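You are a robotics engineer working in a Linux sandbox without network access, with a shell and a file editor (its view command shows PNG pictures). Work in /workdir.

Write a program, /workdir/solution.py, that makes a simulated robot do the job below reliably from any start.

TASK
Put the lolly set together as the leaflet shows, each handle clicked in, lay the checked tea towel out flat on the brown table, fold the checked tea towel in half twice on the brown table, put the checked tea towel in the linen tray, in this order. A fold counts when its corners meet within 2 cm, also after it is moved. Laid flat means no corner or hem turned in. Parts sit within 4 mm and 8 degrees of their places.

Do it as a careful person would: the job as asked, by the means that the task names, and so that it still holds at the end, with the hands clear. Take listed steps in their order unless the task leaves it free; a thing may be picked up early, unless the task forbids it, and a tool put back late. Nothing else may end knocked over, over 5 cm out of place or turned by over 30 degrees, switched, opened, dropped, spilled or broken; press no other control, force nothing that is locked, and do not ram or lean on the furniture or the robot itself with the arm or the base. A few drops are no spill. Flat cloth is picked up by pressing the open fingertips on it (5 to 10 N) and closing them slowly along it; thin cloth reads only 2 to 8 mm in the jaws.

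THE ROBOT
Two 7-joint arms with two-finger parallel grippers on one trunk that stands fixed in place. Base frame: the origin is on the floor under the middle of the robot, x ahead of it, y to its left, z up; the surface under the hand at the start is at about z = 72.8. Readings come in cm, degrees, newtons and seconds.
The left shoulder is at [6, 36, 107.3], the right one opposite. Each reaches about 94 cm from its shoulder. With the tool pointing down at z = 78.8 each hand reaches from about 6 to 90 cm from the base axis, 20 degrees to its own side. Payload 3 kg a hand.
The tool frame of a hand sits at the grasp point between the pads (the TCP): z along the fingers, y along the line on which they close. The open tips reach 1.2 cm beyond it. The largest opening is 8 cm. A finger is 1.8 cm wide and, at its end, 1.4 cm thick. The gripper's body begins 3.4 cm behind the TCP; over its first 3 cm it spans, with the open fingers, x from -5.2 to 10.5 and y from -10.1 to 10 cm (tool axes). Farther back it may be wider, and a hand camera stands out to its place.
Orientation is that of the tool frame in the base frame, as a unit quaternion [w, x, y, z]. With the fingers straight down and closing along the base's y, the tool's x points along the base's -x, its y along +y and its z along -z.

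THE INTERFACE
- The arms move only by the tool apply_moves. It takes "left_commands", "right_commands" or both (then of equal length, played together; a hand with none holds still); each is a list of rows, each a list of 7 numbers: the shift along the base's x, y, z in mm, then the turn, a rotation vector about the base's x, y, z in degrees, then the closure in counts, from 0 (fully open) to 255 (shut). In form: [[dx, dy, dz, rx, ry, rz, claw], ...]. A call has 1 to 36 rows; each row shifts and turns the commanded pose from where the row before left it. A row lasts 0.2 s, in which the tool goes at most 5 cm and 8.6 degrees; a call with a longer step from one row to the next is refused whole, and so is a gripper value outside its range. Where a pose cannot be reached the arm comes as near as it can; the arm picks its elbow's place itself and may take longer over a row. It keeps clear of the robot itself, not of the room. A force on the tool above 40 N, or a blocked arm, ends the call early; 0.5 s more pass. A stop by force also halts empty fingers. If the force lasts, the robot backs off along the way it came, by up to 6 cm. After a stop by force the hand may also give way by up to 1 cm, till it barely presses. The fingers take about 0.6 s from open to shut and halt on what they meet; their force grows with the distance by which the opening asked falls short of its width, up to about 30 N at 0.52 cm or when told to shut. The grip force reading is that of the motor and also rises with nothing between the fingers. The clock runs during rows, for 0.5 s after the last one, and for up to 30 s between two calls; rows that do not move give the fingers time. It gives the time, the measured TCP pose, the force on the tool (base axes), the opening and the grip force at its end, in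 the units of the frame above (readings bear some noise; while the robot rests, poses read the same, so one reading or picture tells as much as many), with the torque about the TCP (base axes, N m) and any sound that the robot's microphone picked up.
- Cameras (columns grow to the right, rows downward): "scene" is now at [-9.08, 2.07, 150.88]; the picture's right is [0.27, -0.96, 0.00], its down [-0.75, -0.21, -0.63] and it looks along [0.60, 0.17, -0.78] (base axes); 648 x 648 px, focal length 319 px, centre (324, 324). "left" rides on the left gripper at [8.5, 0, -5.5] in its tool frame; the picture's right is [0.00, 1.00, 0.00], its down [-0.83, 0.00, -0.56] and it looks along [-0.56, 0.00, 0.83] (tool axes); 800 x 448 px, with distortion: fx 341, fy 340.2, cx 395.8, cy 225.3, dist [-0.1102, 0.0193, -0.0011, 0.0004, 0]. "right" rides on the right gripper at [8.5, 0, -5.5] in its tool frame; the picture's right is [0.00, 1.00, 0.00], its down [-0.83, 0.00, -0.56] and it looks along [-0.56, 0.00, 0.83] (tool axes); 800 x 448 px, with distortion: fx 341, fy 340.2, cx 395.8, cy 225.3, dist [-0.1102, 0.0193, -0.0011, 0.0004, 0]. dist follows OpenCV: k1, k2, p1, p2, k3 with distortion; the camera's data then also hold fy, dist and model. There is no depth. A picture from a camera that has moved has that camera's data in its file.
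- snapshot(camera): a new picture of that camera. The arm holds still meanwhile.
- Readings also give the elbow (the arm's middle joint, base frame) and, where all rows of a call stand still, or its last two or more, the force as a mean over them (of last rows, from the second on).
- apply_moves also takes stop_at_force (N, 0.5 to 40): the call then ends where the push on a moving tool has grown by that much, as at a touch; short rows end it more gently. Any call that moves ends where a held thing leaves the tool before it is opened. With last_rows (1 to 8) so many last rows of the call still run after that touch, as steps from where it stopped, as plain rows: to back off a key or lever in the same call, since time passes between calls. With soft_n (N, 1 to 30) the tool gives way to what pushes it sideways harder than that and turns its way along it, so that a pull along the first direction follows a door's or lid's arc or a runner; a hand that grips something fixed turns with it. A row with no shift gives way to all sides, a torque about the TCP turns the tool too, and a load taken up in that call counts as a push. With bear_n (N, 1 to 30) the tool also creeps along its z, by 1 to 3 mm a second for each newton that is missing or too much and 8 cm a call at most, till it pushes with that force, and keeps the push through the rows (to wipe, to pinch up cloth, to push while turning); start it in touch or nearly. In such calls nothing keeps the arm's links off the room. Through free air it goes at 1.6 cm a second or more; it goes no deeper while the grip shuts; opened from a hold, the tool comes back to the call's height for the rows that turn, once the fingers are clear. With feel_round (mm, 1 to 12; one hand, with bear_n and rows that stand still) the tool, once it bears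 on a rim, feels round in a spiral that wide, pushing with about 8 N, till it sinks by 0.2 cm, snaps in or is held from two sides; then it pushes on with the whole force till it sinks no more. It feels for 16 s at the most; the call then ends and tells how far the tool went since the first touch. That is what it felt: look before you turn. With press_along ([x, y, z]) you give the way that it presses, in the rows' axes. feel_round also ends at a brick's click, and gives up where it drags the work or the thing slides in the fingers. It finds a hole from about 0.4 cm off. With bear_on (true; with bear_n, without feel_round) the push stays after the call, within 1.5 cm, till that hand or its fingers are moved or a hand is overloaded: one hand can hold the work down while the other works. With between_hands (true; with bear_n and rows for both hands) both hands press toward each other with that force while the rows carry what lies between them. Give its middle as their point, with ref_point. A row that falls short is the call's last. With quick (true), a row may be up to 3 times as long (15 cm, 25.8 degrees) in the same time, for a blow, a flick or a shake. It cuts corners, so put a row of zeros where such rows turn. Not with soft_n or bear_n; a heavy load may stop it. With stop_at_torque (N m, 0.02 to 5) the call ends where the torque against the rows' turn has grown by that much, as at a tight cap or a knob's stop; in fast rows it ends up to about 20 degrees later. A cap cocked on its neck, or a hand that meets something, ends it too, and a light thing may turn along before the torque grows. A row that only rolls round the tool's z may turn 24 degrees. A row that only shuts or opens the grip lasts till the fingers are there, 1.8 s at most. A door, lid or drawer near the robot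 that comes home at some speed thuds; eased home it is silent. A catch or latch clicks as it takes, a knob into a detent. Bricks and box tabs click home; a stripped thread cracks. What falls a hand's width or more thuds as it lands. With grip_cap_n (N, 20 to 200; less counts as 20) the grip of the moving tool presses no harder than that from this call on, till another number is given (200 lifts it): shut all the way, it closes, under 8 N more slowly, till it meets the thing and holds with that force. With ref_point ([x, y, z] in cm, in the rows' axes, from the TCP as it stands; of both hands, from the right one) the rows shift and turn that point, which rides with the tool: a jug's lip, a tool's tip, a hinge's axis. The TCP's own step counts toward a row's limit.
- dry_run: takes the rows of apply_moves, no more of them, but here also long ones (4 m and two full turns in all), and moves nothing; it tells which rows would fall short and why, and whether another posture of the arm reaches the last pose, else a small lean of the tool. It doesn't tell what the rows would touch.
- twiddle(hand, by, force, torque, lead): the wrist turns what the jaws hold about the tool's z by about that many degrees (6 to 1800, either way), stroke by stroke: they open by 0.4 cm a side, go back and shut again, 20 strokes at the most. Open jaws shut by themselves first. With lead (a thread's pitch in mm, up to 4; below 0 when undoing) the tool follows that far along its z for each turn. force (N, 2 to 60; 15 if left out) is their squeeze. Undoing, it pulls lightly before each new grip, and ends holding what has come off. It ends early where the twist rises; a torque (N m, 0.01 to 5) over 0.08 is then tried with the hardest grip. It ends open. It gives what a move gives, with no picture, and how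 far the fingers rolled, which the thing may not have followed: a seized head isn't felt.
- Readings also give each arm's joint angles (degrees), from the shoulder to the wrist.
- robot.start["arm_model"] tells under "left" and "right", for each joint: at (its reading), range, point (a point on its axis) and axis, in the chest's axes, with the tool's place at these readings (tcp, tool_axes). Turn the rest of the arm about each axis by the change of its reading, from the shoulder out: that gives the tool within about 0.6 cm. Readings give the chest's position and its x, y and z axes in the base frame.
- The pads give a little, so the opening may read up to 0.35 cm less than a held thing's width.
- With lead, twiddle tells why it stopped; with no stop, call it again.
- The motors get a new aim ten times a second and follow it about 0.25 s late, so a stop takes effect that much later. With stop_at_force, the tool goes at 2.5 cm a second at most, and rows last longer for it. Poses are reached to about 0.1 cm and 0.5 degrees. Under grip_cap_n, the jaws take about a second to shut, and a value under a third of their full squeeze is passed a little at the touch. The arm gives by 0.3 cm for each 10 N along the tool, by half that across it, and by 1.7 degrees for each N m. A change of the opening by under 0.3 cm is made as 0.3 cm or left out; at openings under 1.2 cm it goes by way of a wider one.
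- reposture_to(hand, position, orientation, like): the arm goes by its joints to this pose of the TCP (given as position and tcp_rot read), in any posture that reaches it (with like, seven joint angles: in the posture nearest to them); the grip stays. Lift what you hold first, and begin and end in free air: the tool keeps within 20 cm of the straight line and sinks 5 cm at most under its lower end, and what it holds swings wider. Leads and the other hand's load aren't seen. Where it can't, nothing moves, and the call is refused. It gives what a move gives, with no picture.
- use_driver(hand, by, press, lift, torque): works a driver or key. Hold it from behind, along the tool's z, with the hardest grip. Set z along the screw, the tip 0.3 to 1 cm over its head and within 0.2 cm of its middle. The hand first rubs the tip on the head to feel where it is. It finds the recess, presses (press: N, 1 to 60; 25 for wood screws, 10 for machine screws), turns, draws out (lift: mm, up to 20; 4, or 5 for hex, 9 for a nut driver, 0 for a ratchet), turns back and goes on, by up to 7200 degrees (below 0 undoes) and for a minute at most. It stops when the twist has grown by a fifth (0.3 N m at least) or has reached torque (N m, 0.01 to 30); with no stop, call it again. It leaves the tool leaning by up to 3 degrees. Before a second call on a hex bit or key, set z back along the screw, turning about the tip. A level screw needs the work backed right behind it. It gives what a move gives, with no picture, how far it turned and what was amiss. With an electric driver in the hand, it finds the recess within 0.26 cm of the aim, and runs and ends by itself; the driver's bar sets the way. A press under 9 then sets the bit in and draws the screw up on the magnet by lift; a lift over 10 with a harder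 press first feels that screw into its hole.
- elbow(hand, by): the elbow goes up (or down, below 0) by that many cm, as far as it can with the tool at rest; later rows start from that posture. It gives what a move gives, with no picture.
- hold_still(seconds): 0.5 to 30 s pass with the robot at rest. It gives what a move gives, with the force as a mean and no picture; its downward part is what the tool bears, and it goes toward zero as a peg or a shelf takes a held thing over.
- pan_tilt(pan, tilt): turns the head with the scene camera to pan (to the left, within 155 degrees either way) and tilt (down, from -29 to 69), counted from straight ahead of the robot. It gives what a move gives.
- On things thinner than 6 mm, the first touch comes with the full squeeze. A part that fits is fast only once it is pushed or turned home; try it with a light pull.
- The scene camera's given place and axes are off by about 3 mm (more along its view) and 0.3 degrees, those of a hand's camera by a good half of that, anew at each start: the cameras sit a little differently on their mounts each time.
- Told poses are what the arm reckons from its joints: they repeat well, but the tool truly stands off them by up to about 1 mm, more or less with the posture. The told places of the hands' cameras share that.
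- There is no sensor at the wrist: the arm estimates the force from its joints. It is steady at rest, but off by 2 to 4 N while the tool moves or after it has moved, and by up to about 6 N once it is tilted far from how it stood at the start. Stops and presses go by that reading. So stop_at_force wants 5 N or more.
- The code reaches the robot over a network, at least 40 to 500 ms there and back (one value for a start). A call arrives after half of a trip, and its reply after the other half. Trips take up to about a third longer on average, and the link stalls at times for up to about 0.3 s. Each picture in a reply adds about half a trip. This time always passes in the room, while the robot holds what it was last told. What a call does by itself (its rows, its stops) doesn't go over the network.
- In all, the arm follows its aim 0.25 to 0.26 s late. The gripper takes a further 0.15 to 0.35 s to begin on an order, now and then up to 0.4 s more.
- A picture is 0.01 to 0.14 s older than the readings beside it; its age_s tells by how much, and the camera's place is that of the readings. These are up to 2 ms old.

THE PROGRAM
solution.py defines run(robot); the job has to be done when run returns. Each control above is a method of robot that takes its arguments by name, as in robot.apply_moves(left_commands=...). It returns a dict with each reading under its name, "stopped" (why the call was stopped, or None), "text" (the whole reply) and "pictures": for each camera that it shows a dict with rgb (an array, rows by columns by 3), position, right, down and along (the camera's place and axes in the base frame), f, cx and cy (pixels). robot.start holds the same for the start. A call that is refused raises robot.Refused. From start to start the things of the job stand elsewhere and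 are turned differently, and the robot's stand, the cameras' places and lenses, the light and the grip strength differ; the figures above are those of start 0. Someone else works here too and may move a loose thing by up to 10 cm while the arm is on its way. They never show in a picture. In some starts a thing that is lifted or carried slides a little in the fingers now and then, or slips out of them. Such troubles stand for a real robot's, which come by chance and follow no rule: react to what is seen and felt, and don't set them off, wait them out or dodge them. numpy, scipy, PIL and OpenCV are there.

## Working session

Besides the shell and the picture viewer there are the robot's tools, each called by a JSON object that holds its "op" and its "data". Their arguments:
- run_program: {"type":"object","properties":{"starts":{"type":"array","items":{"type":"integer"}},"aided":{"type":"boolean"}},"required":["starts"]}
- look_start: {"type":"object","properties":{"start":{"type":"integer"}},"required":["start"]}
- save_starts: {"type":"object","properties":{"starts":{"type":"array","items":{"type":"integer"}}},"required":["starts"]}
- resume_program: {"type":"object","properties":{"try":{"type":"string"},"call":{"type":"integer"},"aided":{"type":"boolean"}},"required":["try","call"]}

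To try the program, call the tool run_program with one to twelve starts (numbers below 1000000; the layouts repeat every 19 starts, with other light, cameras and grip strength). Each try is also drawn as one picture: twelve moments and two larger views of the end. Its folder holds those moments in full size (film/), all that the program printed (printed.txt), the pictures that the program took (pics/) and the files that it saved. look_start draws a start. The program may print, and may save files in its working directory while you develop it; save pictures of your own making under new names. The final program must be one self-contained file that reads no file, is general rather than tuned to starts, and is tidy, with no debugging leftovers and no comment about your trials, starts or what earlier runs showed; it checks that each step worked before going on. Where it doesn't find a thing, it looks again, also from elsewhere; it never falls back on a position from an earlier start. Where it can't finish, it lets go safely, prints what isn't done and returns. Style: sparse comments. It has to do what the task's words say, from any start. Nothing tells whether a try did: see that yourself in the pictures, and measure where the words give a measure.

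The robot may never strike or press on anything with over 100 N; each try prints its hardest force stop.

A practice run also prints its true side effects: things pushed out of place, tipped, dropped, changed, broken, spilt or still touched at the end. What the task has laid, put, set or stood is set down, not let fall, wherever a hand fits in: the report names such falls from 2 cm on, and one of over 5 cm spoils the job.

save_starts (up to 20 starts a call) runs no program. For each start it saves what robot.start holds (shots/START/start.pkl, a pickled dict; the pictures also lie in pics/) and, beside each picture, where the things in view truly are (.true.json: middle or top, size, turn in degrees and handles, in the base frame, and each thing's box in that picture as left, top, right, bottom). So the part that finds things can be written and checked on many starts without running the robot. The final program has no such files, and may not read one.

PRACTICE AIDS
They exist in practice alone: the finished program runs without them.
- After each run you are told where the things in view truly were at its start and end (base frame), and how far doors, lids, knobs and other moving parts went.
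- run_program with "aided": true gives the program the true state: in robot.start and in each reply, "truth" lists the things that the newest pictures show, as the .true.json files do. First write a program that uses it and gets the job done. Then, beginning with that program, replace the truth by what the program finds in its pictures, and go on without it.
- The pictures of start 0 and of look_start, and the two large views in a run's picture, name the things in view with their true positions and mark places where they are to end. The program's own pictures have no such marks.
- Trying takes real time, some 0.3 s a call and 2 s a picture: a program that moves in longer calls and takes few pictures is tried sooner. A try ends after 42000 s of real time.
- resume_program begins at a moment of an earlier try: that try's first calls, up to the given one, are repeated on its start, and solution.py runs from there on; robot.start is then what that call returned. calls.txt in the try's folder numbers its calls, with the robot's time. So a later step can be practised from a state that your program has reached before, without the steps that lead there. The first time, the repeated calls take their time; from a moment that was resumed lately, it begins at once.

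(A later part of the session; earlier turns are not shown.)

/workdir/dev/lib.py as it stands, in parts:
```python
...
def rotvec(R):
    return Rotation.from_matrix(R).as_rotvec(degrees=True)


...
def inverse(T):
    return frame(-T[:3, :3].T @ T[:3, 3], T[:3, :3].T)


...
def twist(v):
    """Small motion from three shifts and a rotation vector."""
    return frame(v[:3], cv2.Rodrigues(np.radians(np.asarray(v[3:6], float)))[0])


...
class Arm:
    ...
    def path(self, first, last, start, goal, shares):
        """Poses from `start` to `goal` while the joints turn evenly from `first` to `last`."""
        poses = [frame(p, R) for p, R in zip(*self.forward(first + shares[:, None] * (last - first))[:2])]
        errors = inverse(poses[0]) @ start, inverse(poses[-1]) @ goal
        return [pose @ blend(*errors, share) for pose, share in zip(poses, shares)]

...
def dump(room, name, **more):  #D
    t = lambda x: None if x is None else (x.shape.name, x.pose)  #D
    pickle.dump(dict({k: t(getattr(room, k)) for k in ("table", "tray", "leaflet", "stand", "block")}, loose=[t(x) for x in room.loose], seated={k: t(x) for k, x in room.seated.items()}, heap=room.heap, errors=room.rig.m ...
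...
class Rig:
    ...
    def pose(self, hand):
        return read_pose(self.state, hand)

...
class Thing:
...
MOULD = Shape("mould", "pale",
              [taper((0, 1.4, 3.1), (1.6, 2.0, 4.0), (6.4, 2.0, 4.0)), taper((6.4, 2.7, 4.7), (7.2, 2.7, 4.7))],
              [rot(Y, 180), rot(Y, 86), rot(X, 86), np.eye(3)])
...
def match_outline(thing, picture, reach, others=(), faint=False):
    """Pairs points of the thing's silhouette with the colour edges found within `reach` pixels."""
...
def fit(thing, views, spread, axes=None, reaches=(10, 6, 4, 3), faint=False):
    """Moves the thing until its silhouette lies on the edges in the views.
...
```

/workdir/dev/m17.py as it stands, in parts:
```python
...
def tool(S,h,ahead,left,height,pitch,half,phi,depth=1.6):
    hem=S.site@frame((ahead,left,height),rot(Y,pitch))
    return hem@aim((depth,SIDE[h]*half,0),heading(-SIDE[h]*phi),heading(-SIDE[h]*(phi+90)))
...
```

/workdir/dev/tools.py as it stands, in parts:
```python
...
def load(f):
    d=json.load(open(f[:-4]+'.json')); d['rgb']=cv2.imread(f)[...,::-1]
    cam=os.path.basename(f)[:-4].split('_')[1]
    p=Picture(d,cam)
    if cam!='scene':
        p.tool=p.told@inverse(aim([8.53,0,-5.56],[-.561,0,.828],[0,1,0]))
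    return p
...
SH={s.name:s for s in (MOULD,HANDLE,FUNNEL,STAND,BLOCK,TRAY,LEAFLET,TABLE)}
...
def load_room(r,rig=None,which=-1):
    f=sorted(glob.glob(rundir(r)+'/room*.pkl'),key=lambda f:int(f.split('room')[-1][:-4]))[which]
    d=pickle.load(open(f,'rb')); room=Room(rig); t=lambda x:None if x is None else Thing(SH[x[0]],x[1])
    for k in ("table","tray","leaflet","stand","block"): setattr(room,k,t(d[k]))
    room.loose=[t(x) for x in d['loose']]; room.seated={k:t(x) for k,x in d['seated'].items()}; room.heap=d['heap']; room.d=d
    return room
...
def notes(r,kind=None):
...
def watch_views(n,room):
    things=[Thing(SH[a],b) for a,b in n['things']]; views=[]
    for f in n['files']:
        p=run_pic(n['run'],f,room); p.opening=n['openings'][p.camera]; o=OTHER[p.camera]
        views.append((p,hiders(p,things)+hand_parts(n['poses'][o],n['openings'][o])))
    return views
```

View /workdir/dev/a.png

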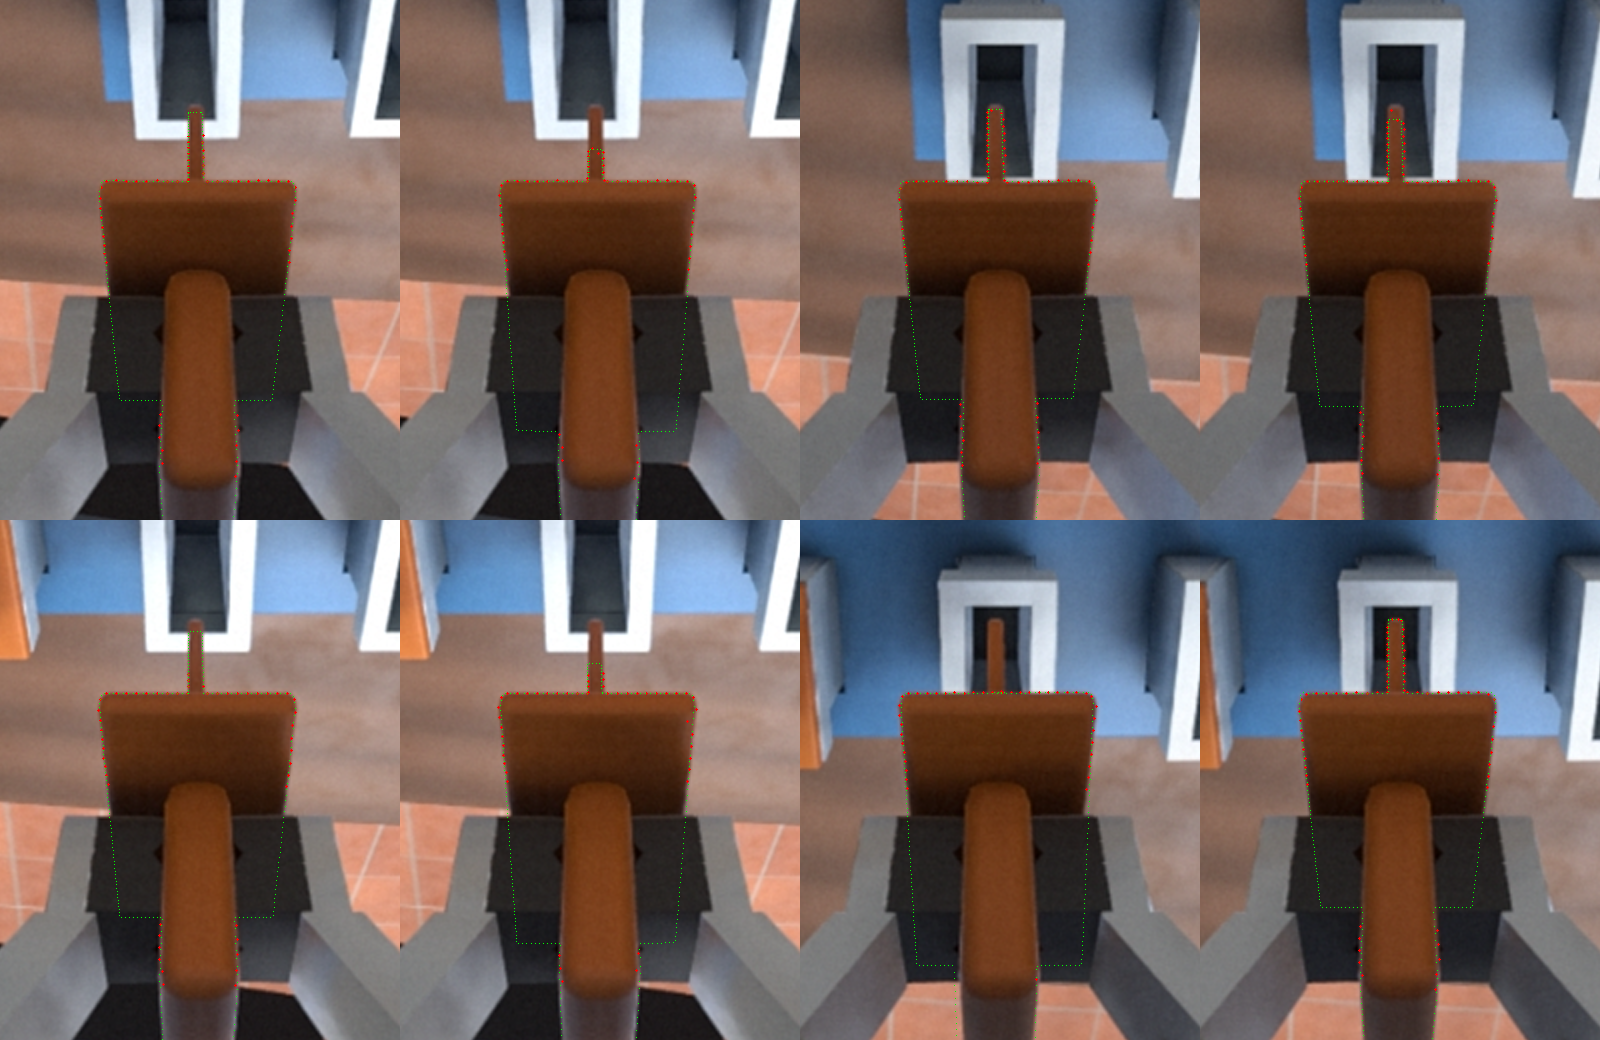

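```bash
cd /workdir/dev; cat > w12.py <<'E'
from v4 import *
runs=sorted(os.path.basename(d) for d in glob.glob('/workdir/runs/098*')+glob.glob('/workdir/runs/086*'))[int(sys.argv[1])::2]
out=[]
for r in runs:
  room=load_room(r,which=0)
  for n in notes(r,'watch'):
    views=watch_views(n,room); tool=views[0][0].tool; shape=SH[n['shape']]; res=[]
    for x,z,turn in list(itertools.product((0, 0.7, -0.7), (0, 0.7, -0.5), (0, 18, -18))):
        part=Thing(shape,tool@twist([x,0,z,0,turn,0])@inverse(n['hold']))
        s=fit(part,views,(0.3,0.08,0.3,1.5,6,1.5),tool,(14,8,5,3),shape is MOULD); slip=inverse(tool)@part.pose@n['hold']
        res.append((s,sum(match_outline(part,p,3,o)[3] for p,o in views),slip[0,3],slip[2,3],rotvec(slip[:3,:3])[1]))
        if res[0][0]>.72: break
    out.append((r,n['call'],n['shape'],n['hand'],n['n'],np.array(res)))
pickle.dump(out,open(f'/tmp/w12_{sys.argv[1]}.pkl','wb'))
E
export OMP_NUM_THREADS=1; (timeout 560 python3 w12.py 0 &  timeout 560 python3 w12.py 1; wait); cat > w13.py <<'E'
from tools import *
O=pickle.load(open('/tmp/w12_0.pkl','rb'))+pickle.load(open('/tmp/w12_1.pkl','rb'))
def old(R):
    b,top=0,0
    for k,r in enumerate(R):
        if r[0]>top+.08: b,top=k,r[0]
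        if top>.72: break
    return b
def new(R):
    sc=(R[:,0]-.15)*R[:,1]; sc[0]*=1.12; return sc.argmax()
print(len(O),sum(len(o[-1])>1 for o in O))
for *k,R in O:
    a,b=old(R),new(R)
    if a or b or abs(R[0,4])>4: print(*k,'first',R[0],'old',R[a] if a else '', 'new',R[b] if b else '')
E
python3 w13.py | sed 's/  */ /g'
```

```text
660 123
086_start10 78 mould left 2 first [ 0.66 99. 0. 0.06 -0.98] old [ 0.93 61. -0.74 -0.91 23.33] new 
086_start10 85 mould right 1 first [ 0.77 100. 0.05 -0.03 22.88] old new 
086_start10 300 funnel left 2 first [ 0.86 81. -0.4 0.47 -8.6 ] old new 
086_start10 308 funnel right 1 first [ 0.74 102. -0.2 0.17 4.27] old new 
086_start15 161 handle right 1 first [ 0.78 76. 0.03 -0.07 -5.67] old new 
086_start15 163 handle right 1 first [ 0.79 86. -0.07 0.1 5.25] old new 
086_start5 81 mould left 2 first [ 0.65 82. -0.09 0.01 1.52] old new [ 0.69 86. -0.23 0.09 1.26]
086_start5 298 funnel right 2 first [ 0.63 185. -0. 0.19 4.86] old new 
098_start11 159 handle right 1 first [ 0.69 81. -0.02 0.08 -2.41] old [ 0.78 73. 0.09 -0.05 -7.04] new [ 0.79 89. -0.16 0.27 2.74]
098_start11 161 handle right 1 first [ 0.82 82. -0.1 0.13 5.26] old new 
098_start11 193 handle right 1 first [ 0.61 84. 0.08 0.1 -3.45] old [ 0.74 60. 0.4 -0.18 -15.55] new 
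098_start15 80 mould left 2 first [ 0.75 128. 0.03 -0.19 5.62] old new 
098_start15 310 funnel right 2 first [ 0.68 166. 0.36 -0.08 -5.08] old new 
086_start14 107 mould right 2 first [ 0.81 166. 0.58 -0.41 -7.46] old new 
086_start14 116 mould left 2 first [ 0.65 89. -0.45 0.12 6.43] old [ 0.79 89. -0.8 -0.05 19.19] new [ 0.71 105. -0.6 0.46 6.07]
086_start14 124 mould right 1 first [ 0.69 90. 0.26 -0.45 3.49] old [ 0.87 92. 0.1 0.12 8.66] new [ 0.93 95. 0.08 -0.12 9.77]
086_start16 34 mould right 2 first [ 0.53 151. -0. 0.17 -1.53] old [ 0.71 152. -0.17 0.08 1.45] new [ 0.71 152. -0.17 0.08 1.45]
086_start16 51 mould right 1 first [ 0.81 81. -0.06 0.05 5.52] old new 
086_start16 79 mould left 2 first [ 0.56 92. 0.1 0.14 -0.19] old [ 0.89 53. -0.86 -0.65 22.63] new [ 0.59 104. -0.4 0.36 14.23]
086_start16 113 mould right 2 first [ 0.63 140. -0.04 0.35 -0.65] old new [ 0.69 154. -0.27 0.2 2.84]
086_start16 130 mould right 1 first [ 0.81 94. -0.44 0.3 4.86] old new 
086_start16 150 mould right 2 first [ 0.64 60. -0.03 -0.05 -5.01] old [ 0.72 77. 0.06 0.34 -10.04] new [ 0.74 79. -0.2 -0.21 12.51]
086_start16 159 mould left 2 first [ 0.67 123. 0.08 0.38 -6.52] old new 
086_start16 205 handle right 1 first [ 0.57 84. -0.21 0.28 -0.61] old [ 0.71 56. 0.28 -0.14 -19. ] new [ 0.59 98. -0.37 0.53 6.98]
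086_start16 207 handle right 1 first [ 0.67 56. 0. -0. 0.11] old [ 0.77 83. -0.4 0.46 17.59] new [ 0.79 82. -0.44 0.5 17.73]
086_start16 297 handle right 1 first [ 0.56 87. -0.19 0.28 1.68] old [ 0.68 57. 0.36 -0.17 -19.1 ] new [ 0.58 99. -0.27 0.41 6.61]
086_start16 299 handle right 1 first [ 0.66 56. 0.02 -0.03 0.23] old [ 0.76 85. -0.42 0.49 18.73] new [ 0.67 100. -0.45 0.64 25.39]
086_start24 296 funnel right 2 first [ 0.7 159. 0.41 -0.05 -4.98] old new 
086_start4 294 funnel right 2 first [ 0.76 172. 0.39 -0.05 -5.14] old new 
086_start9 154 handle left 2 first [ 0.64 221. -0.07 -0.03 1.98] old new [ 0.66 246. 0.2 -0.36 0.84]
086_start9 190 handle left 2 first [ 0.62 221. -0.12 -0.01 2.04] old new [ 0.66 245. 0.19 -0.4 0.99]
086_start9 198 handle right 1 first [ 0.6 82. 0.14 -0.08 -3.35] old [ 0.75 50. 0.52 -0.37 -19.68] new 
086_start9 200 handle right 1 first [ 0.88 77. -0.19 0.39 17.73] old new 
086_start9 301 funnel left 2 first [ 0.51 189. 0.26 0.08 -1.67] old new [ 0.59 189. 0.28 0.06 -2.17]
098_start10 80 mould left 2 first [ 0.63 94. -0.1 -0.08 0.44] old [ 0.95 66. -0.83 -0.96 23.34] new [ 0.95 66. -0.83 -0.96 23.34]
098_start10 87 mould right 1 first [ 0.71 98. 0.27 -0.39 20.21] old [ 0.97 100. 0.01 -0.02 23.33] new [ 0.97 104. 0.26 -0.01 19.89]
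098_start10 280 funnel left 2 first [ 0.87 81. -0.3 0.39 -6.9 ] old new 
098_start10 288 funnel right 1 first [ 0.69 106. -0.34 0.25 7.25] old new 
098_start12 289 funnel left 2 first [ 0.69 91. -0.12 0.15 0.72] old new [ 0.71 103. -0.22 0.25 2.4 ]
098_start14 72 mould right 2 first [ 0.8 158. 0.82 -0.35 -11.79] old new 
098_start14 81 mould left 2 first [ 0.9 131. -0.39 -0.12 4.31] old new 
098_start14 90 mould right 1 first [ 0.89 86. -0.4 -0.03 4.07] old new 
098_start14 107 mould right 2 first [ 0.74 137. 0.68 -0.19 -10.92] old new 
098_start14 116 mould left 2 first [ 0.95 121. 0.37 0.44 -9.48] old new 
098_start16 50 mould right 1 first [ 0.55 85. 0.52 -0.37 2.77] old [ 0.93 81. 0.29 0.72 0.33] new [ 0.93 81. 0.29 0.72 0.33]
098_start16 69 mould right 2 first [ 0.69 129. -0.38 -0.01 8.11] old new 
098_start16 78 mould left 2 first [ 0.75 124. -0.09 -0.23 7.34] old new 
098_start16 107 mould right 2 first [ 0.65 137. -0.06 0.07 0.58] old new [ 0.7 153. -0.09 0.05 1.09]
098_start16 124 mould right 1 first [ 0.79 91. -0.41 0.31 4.84] old new 
098_start16 197 handle right 1 first [ 0.54 99. -0.25 0.43 6.26] old [ 0.71 56. 0.34 -0.15 -19.14] new 
098_start16 199 handle right 1 first [ 0.65 53. 0.04 -0.05 0.21] old [ 0.75 84. -0.38 0.44 17.97] new [ 0.66 100. -0.43 0.65 25.54]
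098_start16 253 handle right 1 first [ 0.52 85. 0. 0.26 -0.21] old [ 0.64 64. 0.46 -0.1 -18.07] new [ 0.53 102. -0.15 0.5 7.57]
098_start16 255 handle right 1 first [ 0.7 81. -0.32 0.34 13.31] old [ 0.78 87. -0.41 0.51 18.62] new [ 0.78 87. -0.41 0.51 18.62]
098_start16 296 handle right 2 first [ 0.52 183. -0.04 -0.08 -0.3 ] old [ 0.61 182. -0.07 -0.06 -0.55] new [ 0.61 182. -0.07 -0.06 -0.55]
098_start16 312 handle right 1 first [ 0.57 97. -0.28 0.46 6.14] old [ 0.72 52. 0.32 -0.15 -19.39] new 
098_start16 314 handle right 1 first [ 0.71 52. -0.01 0.01 0.07] old new [ 0.77 83. -0.44 0.53 18.61]
098_start16 348 handle right 2 first [ 0.26 150. -0.08 -0.05 -1.19] old new [ 0.31 158. -0.06 -0.06 -1.65]
098_start16 442 handle right 1 first [ 0.51 88. -0.15 0.27 1.28] old [ 0.73 55. 0.37 -0.19 -19.04] new [ 0.54 101. -0.24 0.42 6.85]
098_start16 444 handle right 1 first [ 0.68 55. 0.01 -0. 0.02] old [ 0.77 85. -0.38 0.49 18.42] new [ 0.77 85. -0.38 0.49 18.42]
098_start16 515 handle right 1 first [ 0.58 97. -0.26 0.43 5.95] old [ 0.71 55. 0.32 -0.14 -19.52] new 
098_start16 517 handle right 1 first [ 0.64 53. 0.03 -0.03 0.09] old [ 0.76 86. -0.41 0.47 18.61] new [ 0.76 86. -0.39 0.46 18.57]
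098_start16 583 funnel right 2 first [ 0.37 196. -0.11 0.35 -0.81] old new [ 0.43 210. 0.43 -0.1 -4.02]
098_start16 628 funnel right 2 first [ 0.33 199. -0.08 0.3 -1.6 ] old [ 0.5 181. 0.12 -0.46 17.92] new [ 0.51 180. 0.13 -0.47 17.88]
098_start16 698 funnel left 2 first [ 0.52 103. -0.09 0.38 2.88] old new [ 0.59 101. 0.14 0.89 -5.06]
098_start5 295 funnel right 2 first [ 0.7 172. 0.39 -0.1 -4.67] old new 
098_start5 304 funnel left 2 first [ 0.74 81. -0.48 0.48 -8.09] old new 
098_start9 117 mould left 2 first [ 0.86 128. 0.3 0.06 -4.35] old new 
098_start9 154 handle left 2 first [ 0.69 219. -0.18 -0. 1.83] old new [ 0.72 245. 0.12 -0.39 0.86]
098_start9 190 handle left 2 first [ 0.51 223. -0.09 -0.11 1.67] old new [ 0.58 243. 0.16 -0.43 0.77]
098_start9 198 handle right 1 first [ 0.58 78. 0.21 -0.11 -2.88] old [ 0.75 52. 0.66 -0.44 -19.8 ] new 
098_start9 200 handle right 1 first [ 0.81 70. -0.19 0.28 11.55] old new 
098_start9 240 handle right 2 first [ 0.57 291. 0.03 -0.08 0.85] old new [ 0.6 313. 0.03 -0.07 0.98]
098_start9 260 handle right 1 first [ 0.66 86. 0.01 0.03 -2.16] old new [ 0.58 113. -0.15 0.4 9.44]
```

```bash
cd /workdir/dev; cat > w12.py <<'E'
from v4 import *
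runs=sorted(os.path.basename(d) for d in glob.glob('/workdir/runs/098*')+glob.glob('/workdir/runs/086*'))[int(sys.argv[1])::2]
out=[]
for r in runs:
  room=load_room(r,which=0)
  for n in notes(r,'watch'):
    views=watch_views(n,room); tool=views[0][0].tool; shape=SH[n['shape']]; res=[]
    for k,(x,z,turn) in enumerate([(0,0,0)]+list(itertools.product((0, 0.7, -0.7), (0, 0.7, -0.5), (0, 18, -18)))):
        part=Thing(shape,tool@twist([x,0,z,0,turn,0])@inverse(n['hold']))
        s=fit(part,views,(0.3,0.08,0.3,1.5,6,1.5) if k else (.05,.08,.05,1.5,.7,1.5),tool,(14,8,5,3),shape is MOULD); slip=inverse(tool)@part.pose@n['hold']
        res.append((s,sum(match_outline(part,p,3,o)[3] for p,o in views),slip[0,3],slip[2,3],rotvec(slip[:3,:3])[1]))
        if k==1 and s>.72: break
    out.append((r,n['call'],n['shape'],n['hand'],n['n'],np.array(res)))
pickle.dump(out,open(f'/tmp/w12_{sys.argv[1]}.pkl','wb'))
E
export OMP_NUM_THREADS=1; (timeout 560 python3 w12.py 0 &  timeout 560 python3 w12.py 1; wait); cat > w13.py <<'E'
from tools import *
O=pickle.load(open('/tmp/w12_0.pkl','rb'))+pickle.load(open('/tmp/w12_1.pkl','rb'))
def new(R):
    sc=(R[:,0]-.15)*R[:,1]*(1-abs(R[:,4])/80-np.hypot(R[:,2],R[:,3])/8); return sc.argmax()
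for *k,R in O:
    b=new(R)
    if k[2]=='handle' and k[4]==1 and abs(R[b,4])>2.5: print(*k[:2],'tight',R[0],'first',R[1],'new',R[b] if b>1 else b)
for sh in ('mould','handle','funnel'):
  for n in (1,2):
    A=np.array([[R[0,0],R[1,0],abs(R[0,4]),abs(R[1,4]),new(R)==0] for *k,R in O if k[2]==sh and k[4]==n]); print(sh,n,np.median(A,0),A[:,4].mean())
E
python3 w13.py | sed 's/  */ /g'
```

```text
086_start15 163 tight [ 0.76 78. 0.02 -0.01 0.1 ] first [ 0.79 86. -0.07 0.1 5.25] new 1
098_start11 159 tight [ 0.68 83. -0.01 0.07 -0.47] first [ 0.69 81. -0.02 0.08 -2.41] new [ 0.79 89. -0.16 0.27 2.74]
098_start11 161 tight [ 0.81 72. -0. -0. 0.35] first [ 0.82 82. -0.1 0.13 5.26] new 1
098_start11 193 tight [ 0.55 89. 0.06 0.12 -0.5 ] first [ 0.61 84. 0.08 0.1 -3.45] new 1
086_start16 205 tight [ 0.55 86. -0.04 0.09 -0.58] first [ 0.57 84. -0.21 0.28 -0.61] new [ 0.58 99. -0.31 0.47 6.7 ]
086_start16 207 tight [ 0.67 57. 0. -0. 0.11] first [ 0.67 56. 0. -0. 0.11] new [ 0.77 83. -0.4 0.46 17.59]
086_start16 297 tight [ 0.55 86. -0.03 0.08 -0.54] first [ 0.56 87. -0.19 0.28 1.68] new [ 0.58 99. -0.27 0.41 6.61]
086_start16 299 tight [ 0.65 55. 0. -0. 0.19] first [ 0.66 56. 0.02 -0.03 0.23] new [ 0.76 85. -0.42 0.49 18.73]
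086_start9 198 tight [ 0.54 85. 0.07 0.02 -0.09] first [ 0.6 82. 0.14 -0.08 -3.35] new 1
086_start9 200 tight [ 0.73 53. 0.03 -0.04 0.55] first [ 0.88 77. -0.19 0.39 17.73] new 1
098_start16 197 tight [ 0.51 86. -0.02 0.1 -0.55] first [ 0.54 99. -0.25 0.43 6.26] new [ 0.56 100. -0.24 0.43 6.5 ]
098_start16 199 tight [ 0.65 56. 0.01 -0.01 0.2 ] first [ 0.65 53. 0.04 -0.05 0.21] new [ 0.75 84. -0.36 0.43 17.93]
098_start16 253 tight [ 0.53 87. 0.07 0.17 -0.54] first [ 0.52 85. 0. 0.26 -0.21] new [ 0.53 102. -0.15 0.5 7.57]
098_start16 255 tight [ 0.57 64. 0. -0. -0.24] first [ 0.7 81. -0.32 0.34 13.31] new [ 0.78 87. -0.41 0.51 18.62]
098_start16 312 tight [ 0.52 82. -0.02 0.1 -0.55] first [ 0.57 97. -0.28 0.46 6.14] new 1
098_start16 314 tight [ 0.71 52. -0. 0.01 0.05] first [ 0.71 52. -0.01 0.01 0.07] new [ 0.75 84. -0.37 0.45 18.43]
098_start16 442 tight [ 0.48 86. -0.02 0.11 -0.53] first [ 0.51 88. -0.15 0.27 1.28] new [ 0.54 101. -0.22 0.4 6.79]
098_start16 444 tight [ 0.68 55. 0. -0. 0.02] first [ 0.68 55. 0.01 -0. 0.02] new [ 0.77 85. -0.38 0.49 18.42]
098_start16 515 tight [ 0.57 86. -0.02 0.1 -0.57] first [ 0.58 97. -0.26 0.43 5.95] new [ 0.59 100. -0.22 0.39 6.17]
098_start16 517 tight [ 0.67 54. 0. -0. 0.17] first [ 0.64 53. 0.03 -0.03 0.09] new [ 0.76 86. -0.39 0.46 18.57]
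098_start9 198 tight [ 0.54 82. 0.1 0.02 0.19] first [ 0.58 78. 0.21 -0.11 -2.88] new [ 0.5 100. 0.08 0.09 5.51]
098_start9 200 tight [ 0.71 51. 0.02 -0.03 0.03] first [ 0.81 70. -0.19 0.28 11.55] new 1
098_start9 260 tight [ 0.63 89. -0. 0.04 -0.86] first [ 0.66 86. 0.01 0.03 -2.16] new [ 0.71 82. 0.08 -0.06 -2.63]
mould 1 [0.96 0.97 0.23 0.37 0. ] 0.4647887323943662
mould 2 [0.88 0.89 0.25 1.35 0. ] 0.4527027027027027
handle 1 [0.79 0.81 0.3 0.6 0. ] 0.4782608695652174
handle 2 [0.8 0.81 0.52 0.72 0. ] 0.4246575342465753
funnel 1 [0.75 0.76 0.19 0.65 0. ] 0.38095238095238093
funnel 2 [0.63 0.69 0.47 2.2 0. ] 0.022727272727272728
```

```bash
cd /workdir/dev; cat ed.py; cat ../src/35_rim.py ../src/36_stow.py; cat m25.py
```

```text
def sub(f,a,b,n=1):
    f='/workdir/src/'+f
    import glob; f=glob.glob(f+'*')[0]
    s=open(f).read(); assert s.count(a)>=1,(f,a); assert n!=1 or s.count(a)==1,('many',f,a)
    open(f,'w').write(s.replace(a,b))
def between(f,a,b,new):
    import glob; f=glob.glob('/workdir/src/'+f+'*')[0]
    s=open(f).read(); i=s.index(a); j=s.index(b,i+1) if b else len(s)
    open(f,'w').write(s[:i]+new+s[j:])
class Rim(Towel):
    """Takes all layers of the folded towel by their faces where one side of it sticks out over the table's rim.

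    A side is a frame in the middle of that side, with its x into the cloth. A stop tells how far ahead of a side
    and how high the near fingertips are, how far the tools lean and, optionally, how wide the jaws are.
    """

    OVERHANG, SPAN, BITE = 2.5, 10.5, 3.6
    IN_TRAY = frame(-8.0 * X)
    hems = "left"
    TRAY_STOPS = (12, 22, 35), (14.5, 16.3, 35), (12, 12.3, 35), (5.5, 4.2, 22), (BITE, 1.9, 22)

    @property
    def rim(self):
        return self.room.rim

    def abreast(self, side, ahead, height, lean=0.0, width=0.0, span=SPAN):
        return {h: backed(side @ frame((ahead, SIDE[h] * span, height), rot(Y, -lean)) @ down(width / 2 * X, -90 * SIDE[h]), TIP)
                for h in HANDS}

    def follow(self, side, *stops, **options):
        tools = [self.abreast(side, *stop) for stop in stops]
        stopped = self.rig.move_both({h: [t[h] for t in tools] for h in HANDS}, **options)
        self.check_holds()
        self.room.check(stopped, tools[-1])

    def work_jaws(self, side, first, last, rows):
        """Goes evenly from one stop to the next, opening included; the jaws are told a row ahead, as they begin late."""
        stops = np.linspace(first, last, rows + 1)
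        tools = [self.abreast(side, *stop) for stop in [*stops, last]]
        self.room.check(self.rig.play({h: [t[h] for t in tools] for h in HANDS}, [*stops[1:, 3], last[3], last[3]]), tools[-1])

    def feel(self):
        room, rig, site = self.room, self.rig, self.room.rim_site()
        seen = max((site @ frame(left * Y) for left in range(-12, 7)), key=room.elbow_room)
        rig.asked.update(left=0.0, right=0.0)
        room.travel(self.abreast(seen, 0, 10))
        self.follow(seen, (-3.5, 2), speed=1.0)
        for hand in HANDS:
            if rig.probe(hand, self.abreast(seen, -3.5, -1.2)[hand], 0.4, 7) \
                    or not rig.probe(hand, self.abreast(seen, 2, -1.2)[hand], 0.3, 6):
                raise Failure("the table's rim is not where it was seen")
        log("felt", *(apply(inverse(seen), self.tips(h))[0] + 1.42 for h in HANDS), site[:3, 3])  #D
        felt = midway(*(at_height(self.tips(h), room.z) for h in HANDS)) @ frame(1.42 * X)
        room.rim = felt @ frame((inverse(felt) @ site)[1, 3] * Y)
        self.follow(felt, (-2.2, -1), (-2.2, 2), (0, 10), speed=1.5)

    def draw_out(self, side):
        """Slides the towel under the fingertips until that side of it overhangs."""
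        rig, depth = self.rig, self.OVERHANG + 2.1
        rig.asked.update(left=0.0, right=0.0)
        self.room.travel(self.abreast(side, depth, 10))
        side = self.side_below(side)
        self.follow(side, (depth, 2), speed=0.8)
        for hand, tool in self.abreast(side, depth, -0.6).items():
            rig.probe(hand, tool, 0.16, 6)
        way = [blend(side, self.rim @ frame(-self.OVERHANG * X), share) @ inverse(side) for share in np.linspace(0, 1, 7)[1:]]
        stopped = rig.move_both({h: [motion @ rig.pose(h) for motion in way] for h in HANDS},
                                speed=0.8, turn=3.0, settle=2, bear_n=4, press_along=[0, 0, -1])
        self.room.check(stopped, {})
        self.follow(self.rim, (2.1, 6), speed=1.5)
        errs(self, "at rim", "left")  #D

    def clears_plate(self, *stop):
        bodies = [Thing(GRIPPER, tool) for tool in self.abreast(self.rim, *stop).values()]
        return Thing(PLATE, np.eye(4)).distance(skin_of(bodies)).min() > 0.45

    def scoop(self):
        """Slips the near fingers under the overhang from the sides, lifts it with the backs of their pads and shuts the jaws on it."""
        rig = self.rig
        lean, dip = next((s for s in SCOOPS if self.clears_plate(-0.45, -s[1], s[0], OPEN, 15.5)), SCOOPS[-1])
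        last = next((angle for angle in (lean, lean - 6) if self.clears_plate(-0.3, 0.4, angle)), 15)
        last = PAR.get("last", last)  #D
        rig.asked.update(left=OPEN, right=OPEN)
        # Leaning high up takes the wrists round their straight posture.
        self.room.travel(self.abreast(self.rim, 12, 25, 10))
        self.follow(self.rim, (10, 22, lean, OPEN), (4, 8, lean, OPEN), (-0.45, 3, lean, OPEN, 15.5), speed=1.5, turn=4.0)
        self.follow(self.rim, (-0.45, -dip, lean, OPEN, 15.5), speed=0.6, settle=2)
        self.follow(self.rim, (-0.45, -dip, lean, OPEN), speed=0.6, settle=2)
        errs(self, f"under {lean} {last}", "left"); rig.look("right")  #D
        self.follow(self.rim, (-0.3, 0.4, lean, OPEN), speed=0.3)
        self.work_jaws(self.rim, (-0.3, 0.4, lean, OPEN), (-0.3, 0.4, last, 0), 12)
        self.held = dict.fromkeys(HANDS, 0)
        errs(self, "shut", "left"); rig.look("right")  #D
        self.follow(self.rim, (5, 6, max(last, 25)), (14, 21, max(last, 25)), speed=1.5, smooth=3)

    def let_go(self, side, height, lean):
        """Lays the held side down and draws the near fingers out from under it."""
        self.follow(side, (self.BITE, height, lean), speed=0.8, smooth=2)
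        errs(self, "down", "left")  #D
        self.held.clear()
        self.work_jaws(side, (self.BITE, height, lean, 0), (self.BITE - 0.5, height, lean, 4), 6)
        self.follow(side, (0, height, lean, 4), (-0.6, height + 2, lean, 4), (1, height + 10, 10, 4), speed=0.7)
        errs(self, "let go", None)  #D

    def check_packet(self, side, floor=0.0):
        """A layer that sticks out makes the folded towel longer or wider than a quarter."""
        hems = [apply(inverse(side), Outline(self.room, self.rig.look(hand), floor + 0.5).hems) for hand in HANDS]
        lengths = np.array([np.ptp(points[SIDE[hand] * points[:, 1] > 7, 0]) for hand, points in zip(HANDS, hems)])
        width = hems[0][:, 1].max() - hems[1][:, 1].min()
        errs(self, f"PACKET {lengths} {width:.1f} |", None)  #D
        if np.abs(lengths - SHORT / 2).max() > 2 or abs(width - LONG / 2) > 2:
            raise Failure("the second fold is askew")

    def side_below(self, guess, outward=0.0):
        """The side whose corners the hands' cameras see under them, measured from the towel's own corners."""
        corners = {}
        for hand in HANDS:
            outline, ahead, across = Outline(self.room, self.rig.look(hand)), guess[:3, 0], -SIDE[hand] * guess[:3, 1]
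            tip = outline.corner_like(guess[:3, 3] - LONG / 4 * across, unit(ahead + across), 5.0).tip
            corners[hand] = tip - sum(outline.reach(tip, way) * way for way in (ahead, across))
        errs(self, f"below {np.ravel(apply(inverse(self.site), [*corners.values()])[:, :2])} |", None)  #D
        if abs(norm(corners["left"] - corners["right"]) - LONG / 2) > 2.5:
            raise Failure("a side of the folded towel does not lie straight")
        return frame(corners[self.hems], midway(*corners.values())[:3, :3]) @ frame((outward - LONG / 4) * SIDE[self.hems] * Y)

    def fold_again(self, side, hems):
        """Hangs the towel from one end, draws its lower half onto the table and lays the upper half back over it."""
        self.hems = hems
        self.draw_out(side)
        self.scoop()
        self.follow(self.rim, (10, SHORT), (-4, SHORT), speed=2.0, turn=4.0, smooth=3)
        self.rig.rest(2.0)
        self.follow(self.rim, (-4, SHORT - 7), speed=1.5, smooth=2)
        self.follow(self.rim, (27.5, 15.3, 20), speed=2.0, smooth=4)
        self.follow(self.rim, (20.5, 15, 25), (14.5, 10.5, 25), speed=1.4, smooth=4)
        side = self.side_below(self.rim @ frame(3.5 * X), 0.3)
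        self.follow(side, (7.5, 7.6, 25), (5.5, 4.5, 25), speed=0.8, smooth=2)
        side = self.side_below(side, 0.3)
        self.let_go(side, 1.6, 25)
        self.check_packet(side)
        return side

    def berth(self):
        """The nearest place for the tray at which both hands reach into it; its x runs across the tray."""
        room, now, options = self.room, self.room.tray.pose, []
        things = room.obstacles(room.tray)
        taken = np.vstack([things[things[:, 2] < room.z + 1], apply(self.rim, PACKET.skin - self.OVERHANG * X)])
        kept = np.vstack([taken, apply(self.rim, PACKET.skin * [0.6, 1.25, 1] - 3 * X)])
        for ahead, left, turn in itertools.product(range(12, 40, 2), range(-4, 44, 2), range(-30, 41, 10)):
            place = self.rim @ frame((ahead, left, 0), rot(Z, turn))
            pose = min((place @ frame(R=rot(Z, quarter)) for quarter in (90, -90)), key=lambda p: gap(p, now)[1])
            overhang = max(-room.rim_distance(apply(pose, TRAY.corners)).min(), 0)
            if overhang < 3 and clearance([Thing(TRAY, pose)], kept) > 2.5 \
                    and clearance([Thing(TRAY, blend(now, pose, share)) for share in (0.25, 0.5, 0.75)], taken) > 1.5:
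                options.append(((sum(gap(pose, now)) + abs(turn)) / 100 + (overhang / 3) ** 2, place))
        tools = [[self.abreast(place @ self.IN_TRAY, *stop) for stop in self.TRAY_STOPS] for _, place in options]
        costs, joints = np.array([cost for cost, _ in options]), {}
        for hand, arm in self.rig.arms.items() if options else ():
            angles, slack = arm.solve([[stop[hand] for stop in stops] for stops in tools])
            joints[hand], slack = angles.reshape(len(tools), -1, 7), slack.reshape(len(tools), -1).min(1)
            costs += np.where(slack < 4, np.inf, np.maximum(20 - slack, 0) / 15)
        for k in np.argsort(costs)[:np.isfinite(costs).sum()]:
            if all(clearance(hand_parts(stop["left"], 1.6) + hand_parts(stop["right"], 1.6), things) > 2
                   and room.room_between({h: joints[h][k, n] for h in HANDS}) > 2 for n, stop in enumerate(tools[k])):
                log("berth", costs[k], apply(inverse(self.rim), options[k][1][:3, 3])[:2], round(gap(options[k][1], self.rim)[1]))  #D
                return options[k][1]
        raise Failure("there is no place for the tray within both arms' reach")

    def lay_in(self, berth):
        tray = min((self.room.tray.pose @ frame(R=rot(Z, quarter)) for quarter in (90, -90)), key=lambda place: gap(place, berth)[1])
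        self.scoop()
        side, (over, inside, *along, last) = tray @ self.IN_TRAY, self.TRAY_STOPS
        self.follow(blend(self.rim, side, 0.5), over, speed=2.0, turn=4.0, smooth=2)
        self.follow(side, over, speed=2.0, turn=4.0, smooth=3)
        self.rig.rest(2.0)
        self.follow(side, inside, speed=0.8, smooth=2, settle=4)
        errs(self, "inside", "left")  #D
        self.follow(side, *along, speed=1.5, smooth=3)
        self.let_go(side, *last[1:])
        self.check_packet(side, TRAY_FLOOR)


SCOOPS = (40, 3.0), (35, 2.7), (30, 2.4), (26, 2.1), (22, 2.0)


# ---------------------------------------------------------------- the tray

def locate_tray(room):
    room.park()
    for turn in (0, -15, 15):
        room.rig.turn_head(turn + (40 if room.tray is None else bearing(room.tray.pose[:3, 3])), 50)
        tray = find_tray(room.rig.look("scene"), room.table, room.tray)
        if tray:
            room.tray = Thing(TRAY_WALLS, tray.pose)
            log("tray", tray.pose[:3, 3], bearing(tray.pose[:3, 0]), [(t.get("centre"), t.get("yaw")) for t in room.rig.robot.truth if "tray" in t["name"]])  #D
            return tray.pose
    raise Failure("the tray is not to be seen")


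def slide_tray(room, goal):
    """Takes a wall of the tray with the left hand and slides the tray to the goal."""
    rig, arm = room.rig, room.rig.arms["left"]
    for _ in range(4):
        now = room.tray.pose
        goal = min((goal @ frame(R=rot(Z, half)) for half in (0, 180)), key=lambda p: gap(p, now)[1])
        if gap(now, goal)[0] < 1.5 and gap(now, goal)[1] < 5:
            return
        way, options = [blend(now, goal, share) for share in np.linspace(0, 1, 9)], []
        walls = (0, 15.2), (90, 11.2), (180, 15.2), (270, 11.2)
        for (turn, reach), along, flip, lean in itertools.product(walls, (0, 5, -5), (90, -90), (0, 15, -15)):
            hold = down(rot(Z, turn) @ [reach, along, 3.2], turn + flip, lean)
            joints, slack = arm.solve([pose @ hold for pose in way])
            if slack.min() > 4 and np.abs(np.diff(joints, axis=0)).max() < 45:
                options.append((reach / 4 + abs(along) / 5 + abs(lean) / 15 + max(25 - slack.min(), 0) / 5, hold, joints[0]))
        if not options:
            raise Failure("the tray is out of reach")
        _, hold, joints = min(options, key=lambda option: option[0])
        rig.asked["left"] = 3.2
        room.travel({"left": shifted(now @ hold, 5 * Z)}, {"left": joints})
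        if not rig.probe("left", now @ hold, 0.5, 8) and rig.grip("left", 0.0, wait=2, grip_cap_n=200) > 0.15:
            log("wall", hold[:3, 3], rig.opening("left"), rig.state["left_finger_force"])  #D
            rig.move("left", [pose @ hold for pose in way[1:]], speed=1.2, turn=3.5, smooth=3)
            log("slid", rig.force("left"), rig.opening("left"), rig.state["stopped"])  #D
            room.tray.pose = rig.pose("left") @ inverse(hold)
        rig.grip("left", 3.2, wait=2)
        room.go({"left": room.raised(rig.pose("left"), 8)}, speed=2.0)
        locate_tray(room)
    raise Failure("the tray does not go where it should")


from fk2 import *
out=[]
def lg(*a):
    t=' '.join(map(str,a))
    if '  stand' in t: out.append(t.split()[1][0]+t.split('cost')[1].split()[0])
    elif 'NO ST' in t or 'FLIP' in t or 'escape' in t: out.append(t[:12].strip())
lib.log=lg
for st in map(int,sys.argv[1:]):
    room=ready(st,eval(os.environ.get('SH','(0,0,0)'))); S=Flattening(room); out.clear(); t0=time.time()
    c=apply(S.site,CORNERS+(S.near+SHORT/2)*X); inw=inwards_of(c)
    try:
        for k in (2,3): S.splay(c[k]+6*inw[k],inw[k])
        for k in range(4): S.skim(c[k]+8*inw[k],c[k]-1.5*inw[k])
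        room.park(); S.measure(c); room.park(); S.turn_over(c,c); room.park()
    except Failure as e: out.append(str(e))
    print(st,round(time.time()-t0),*out,flush=True)
```

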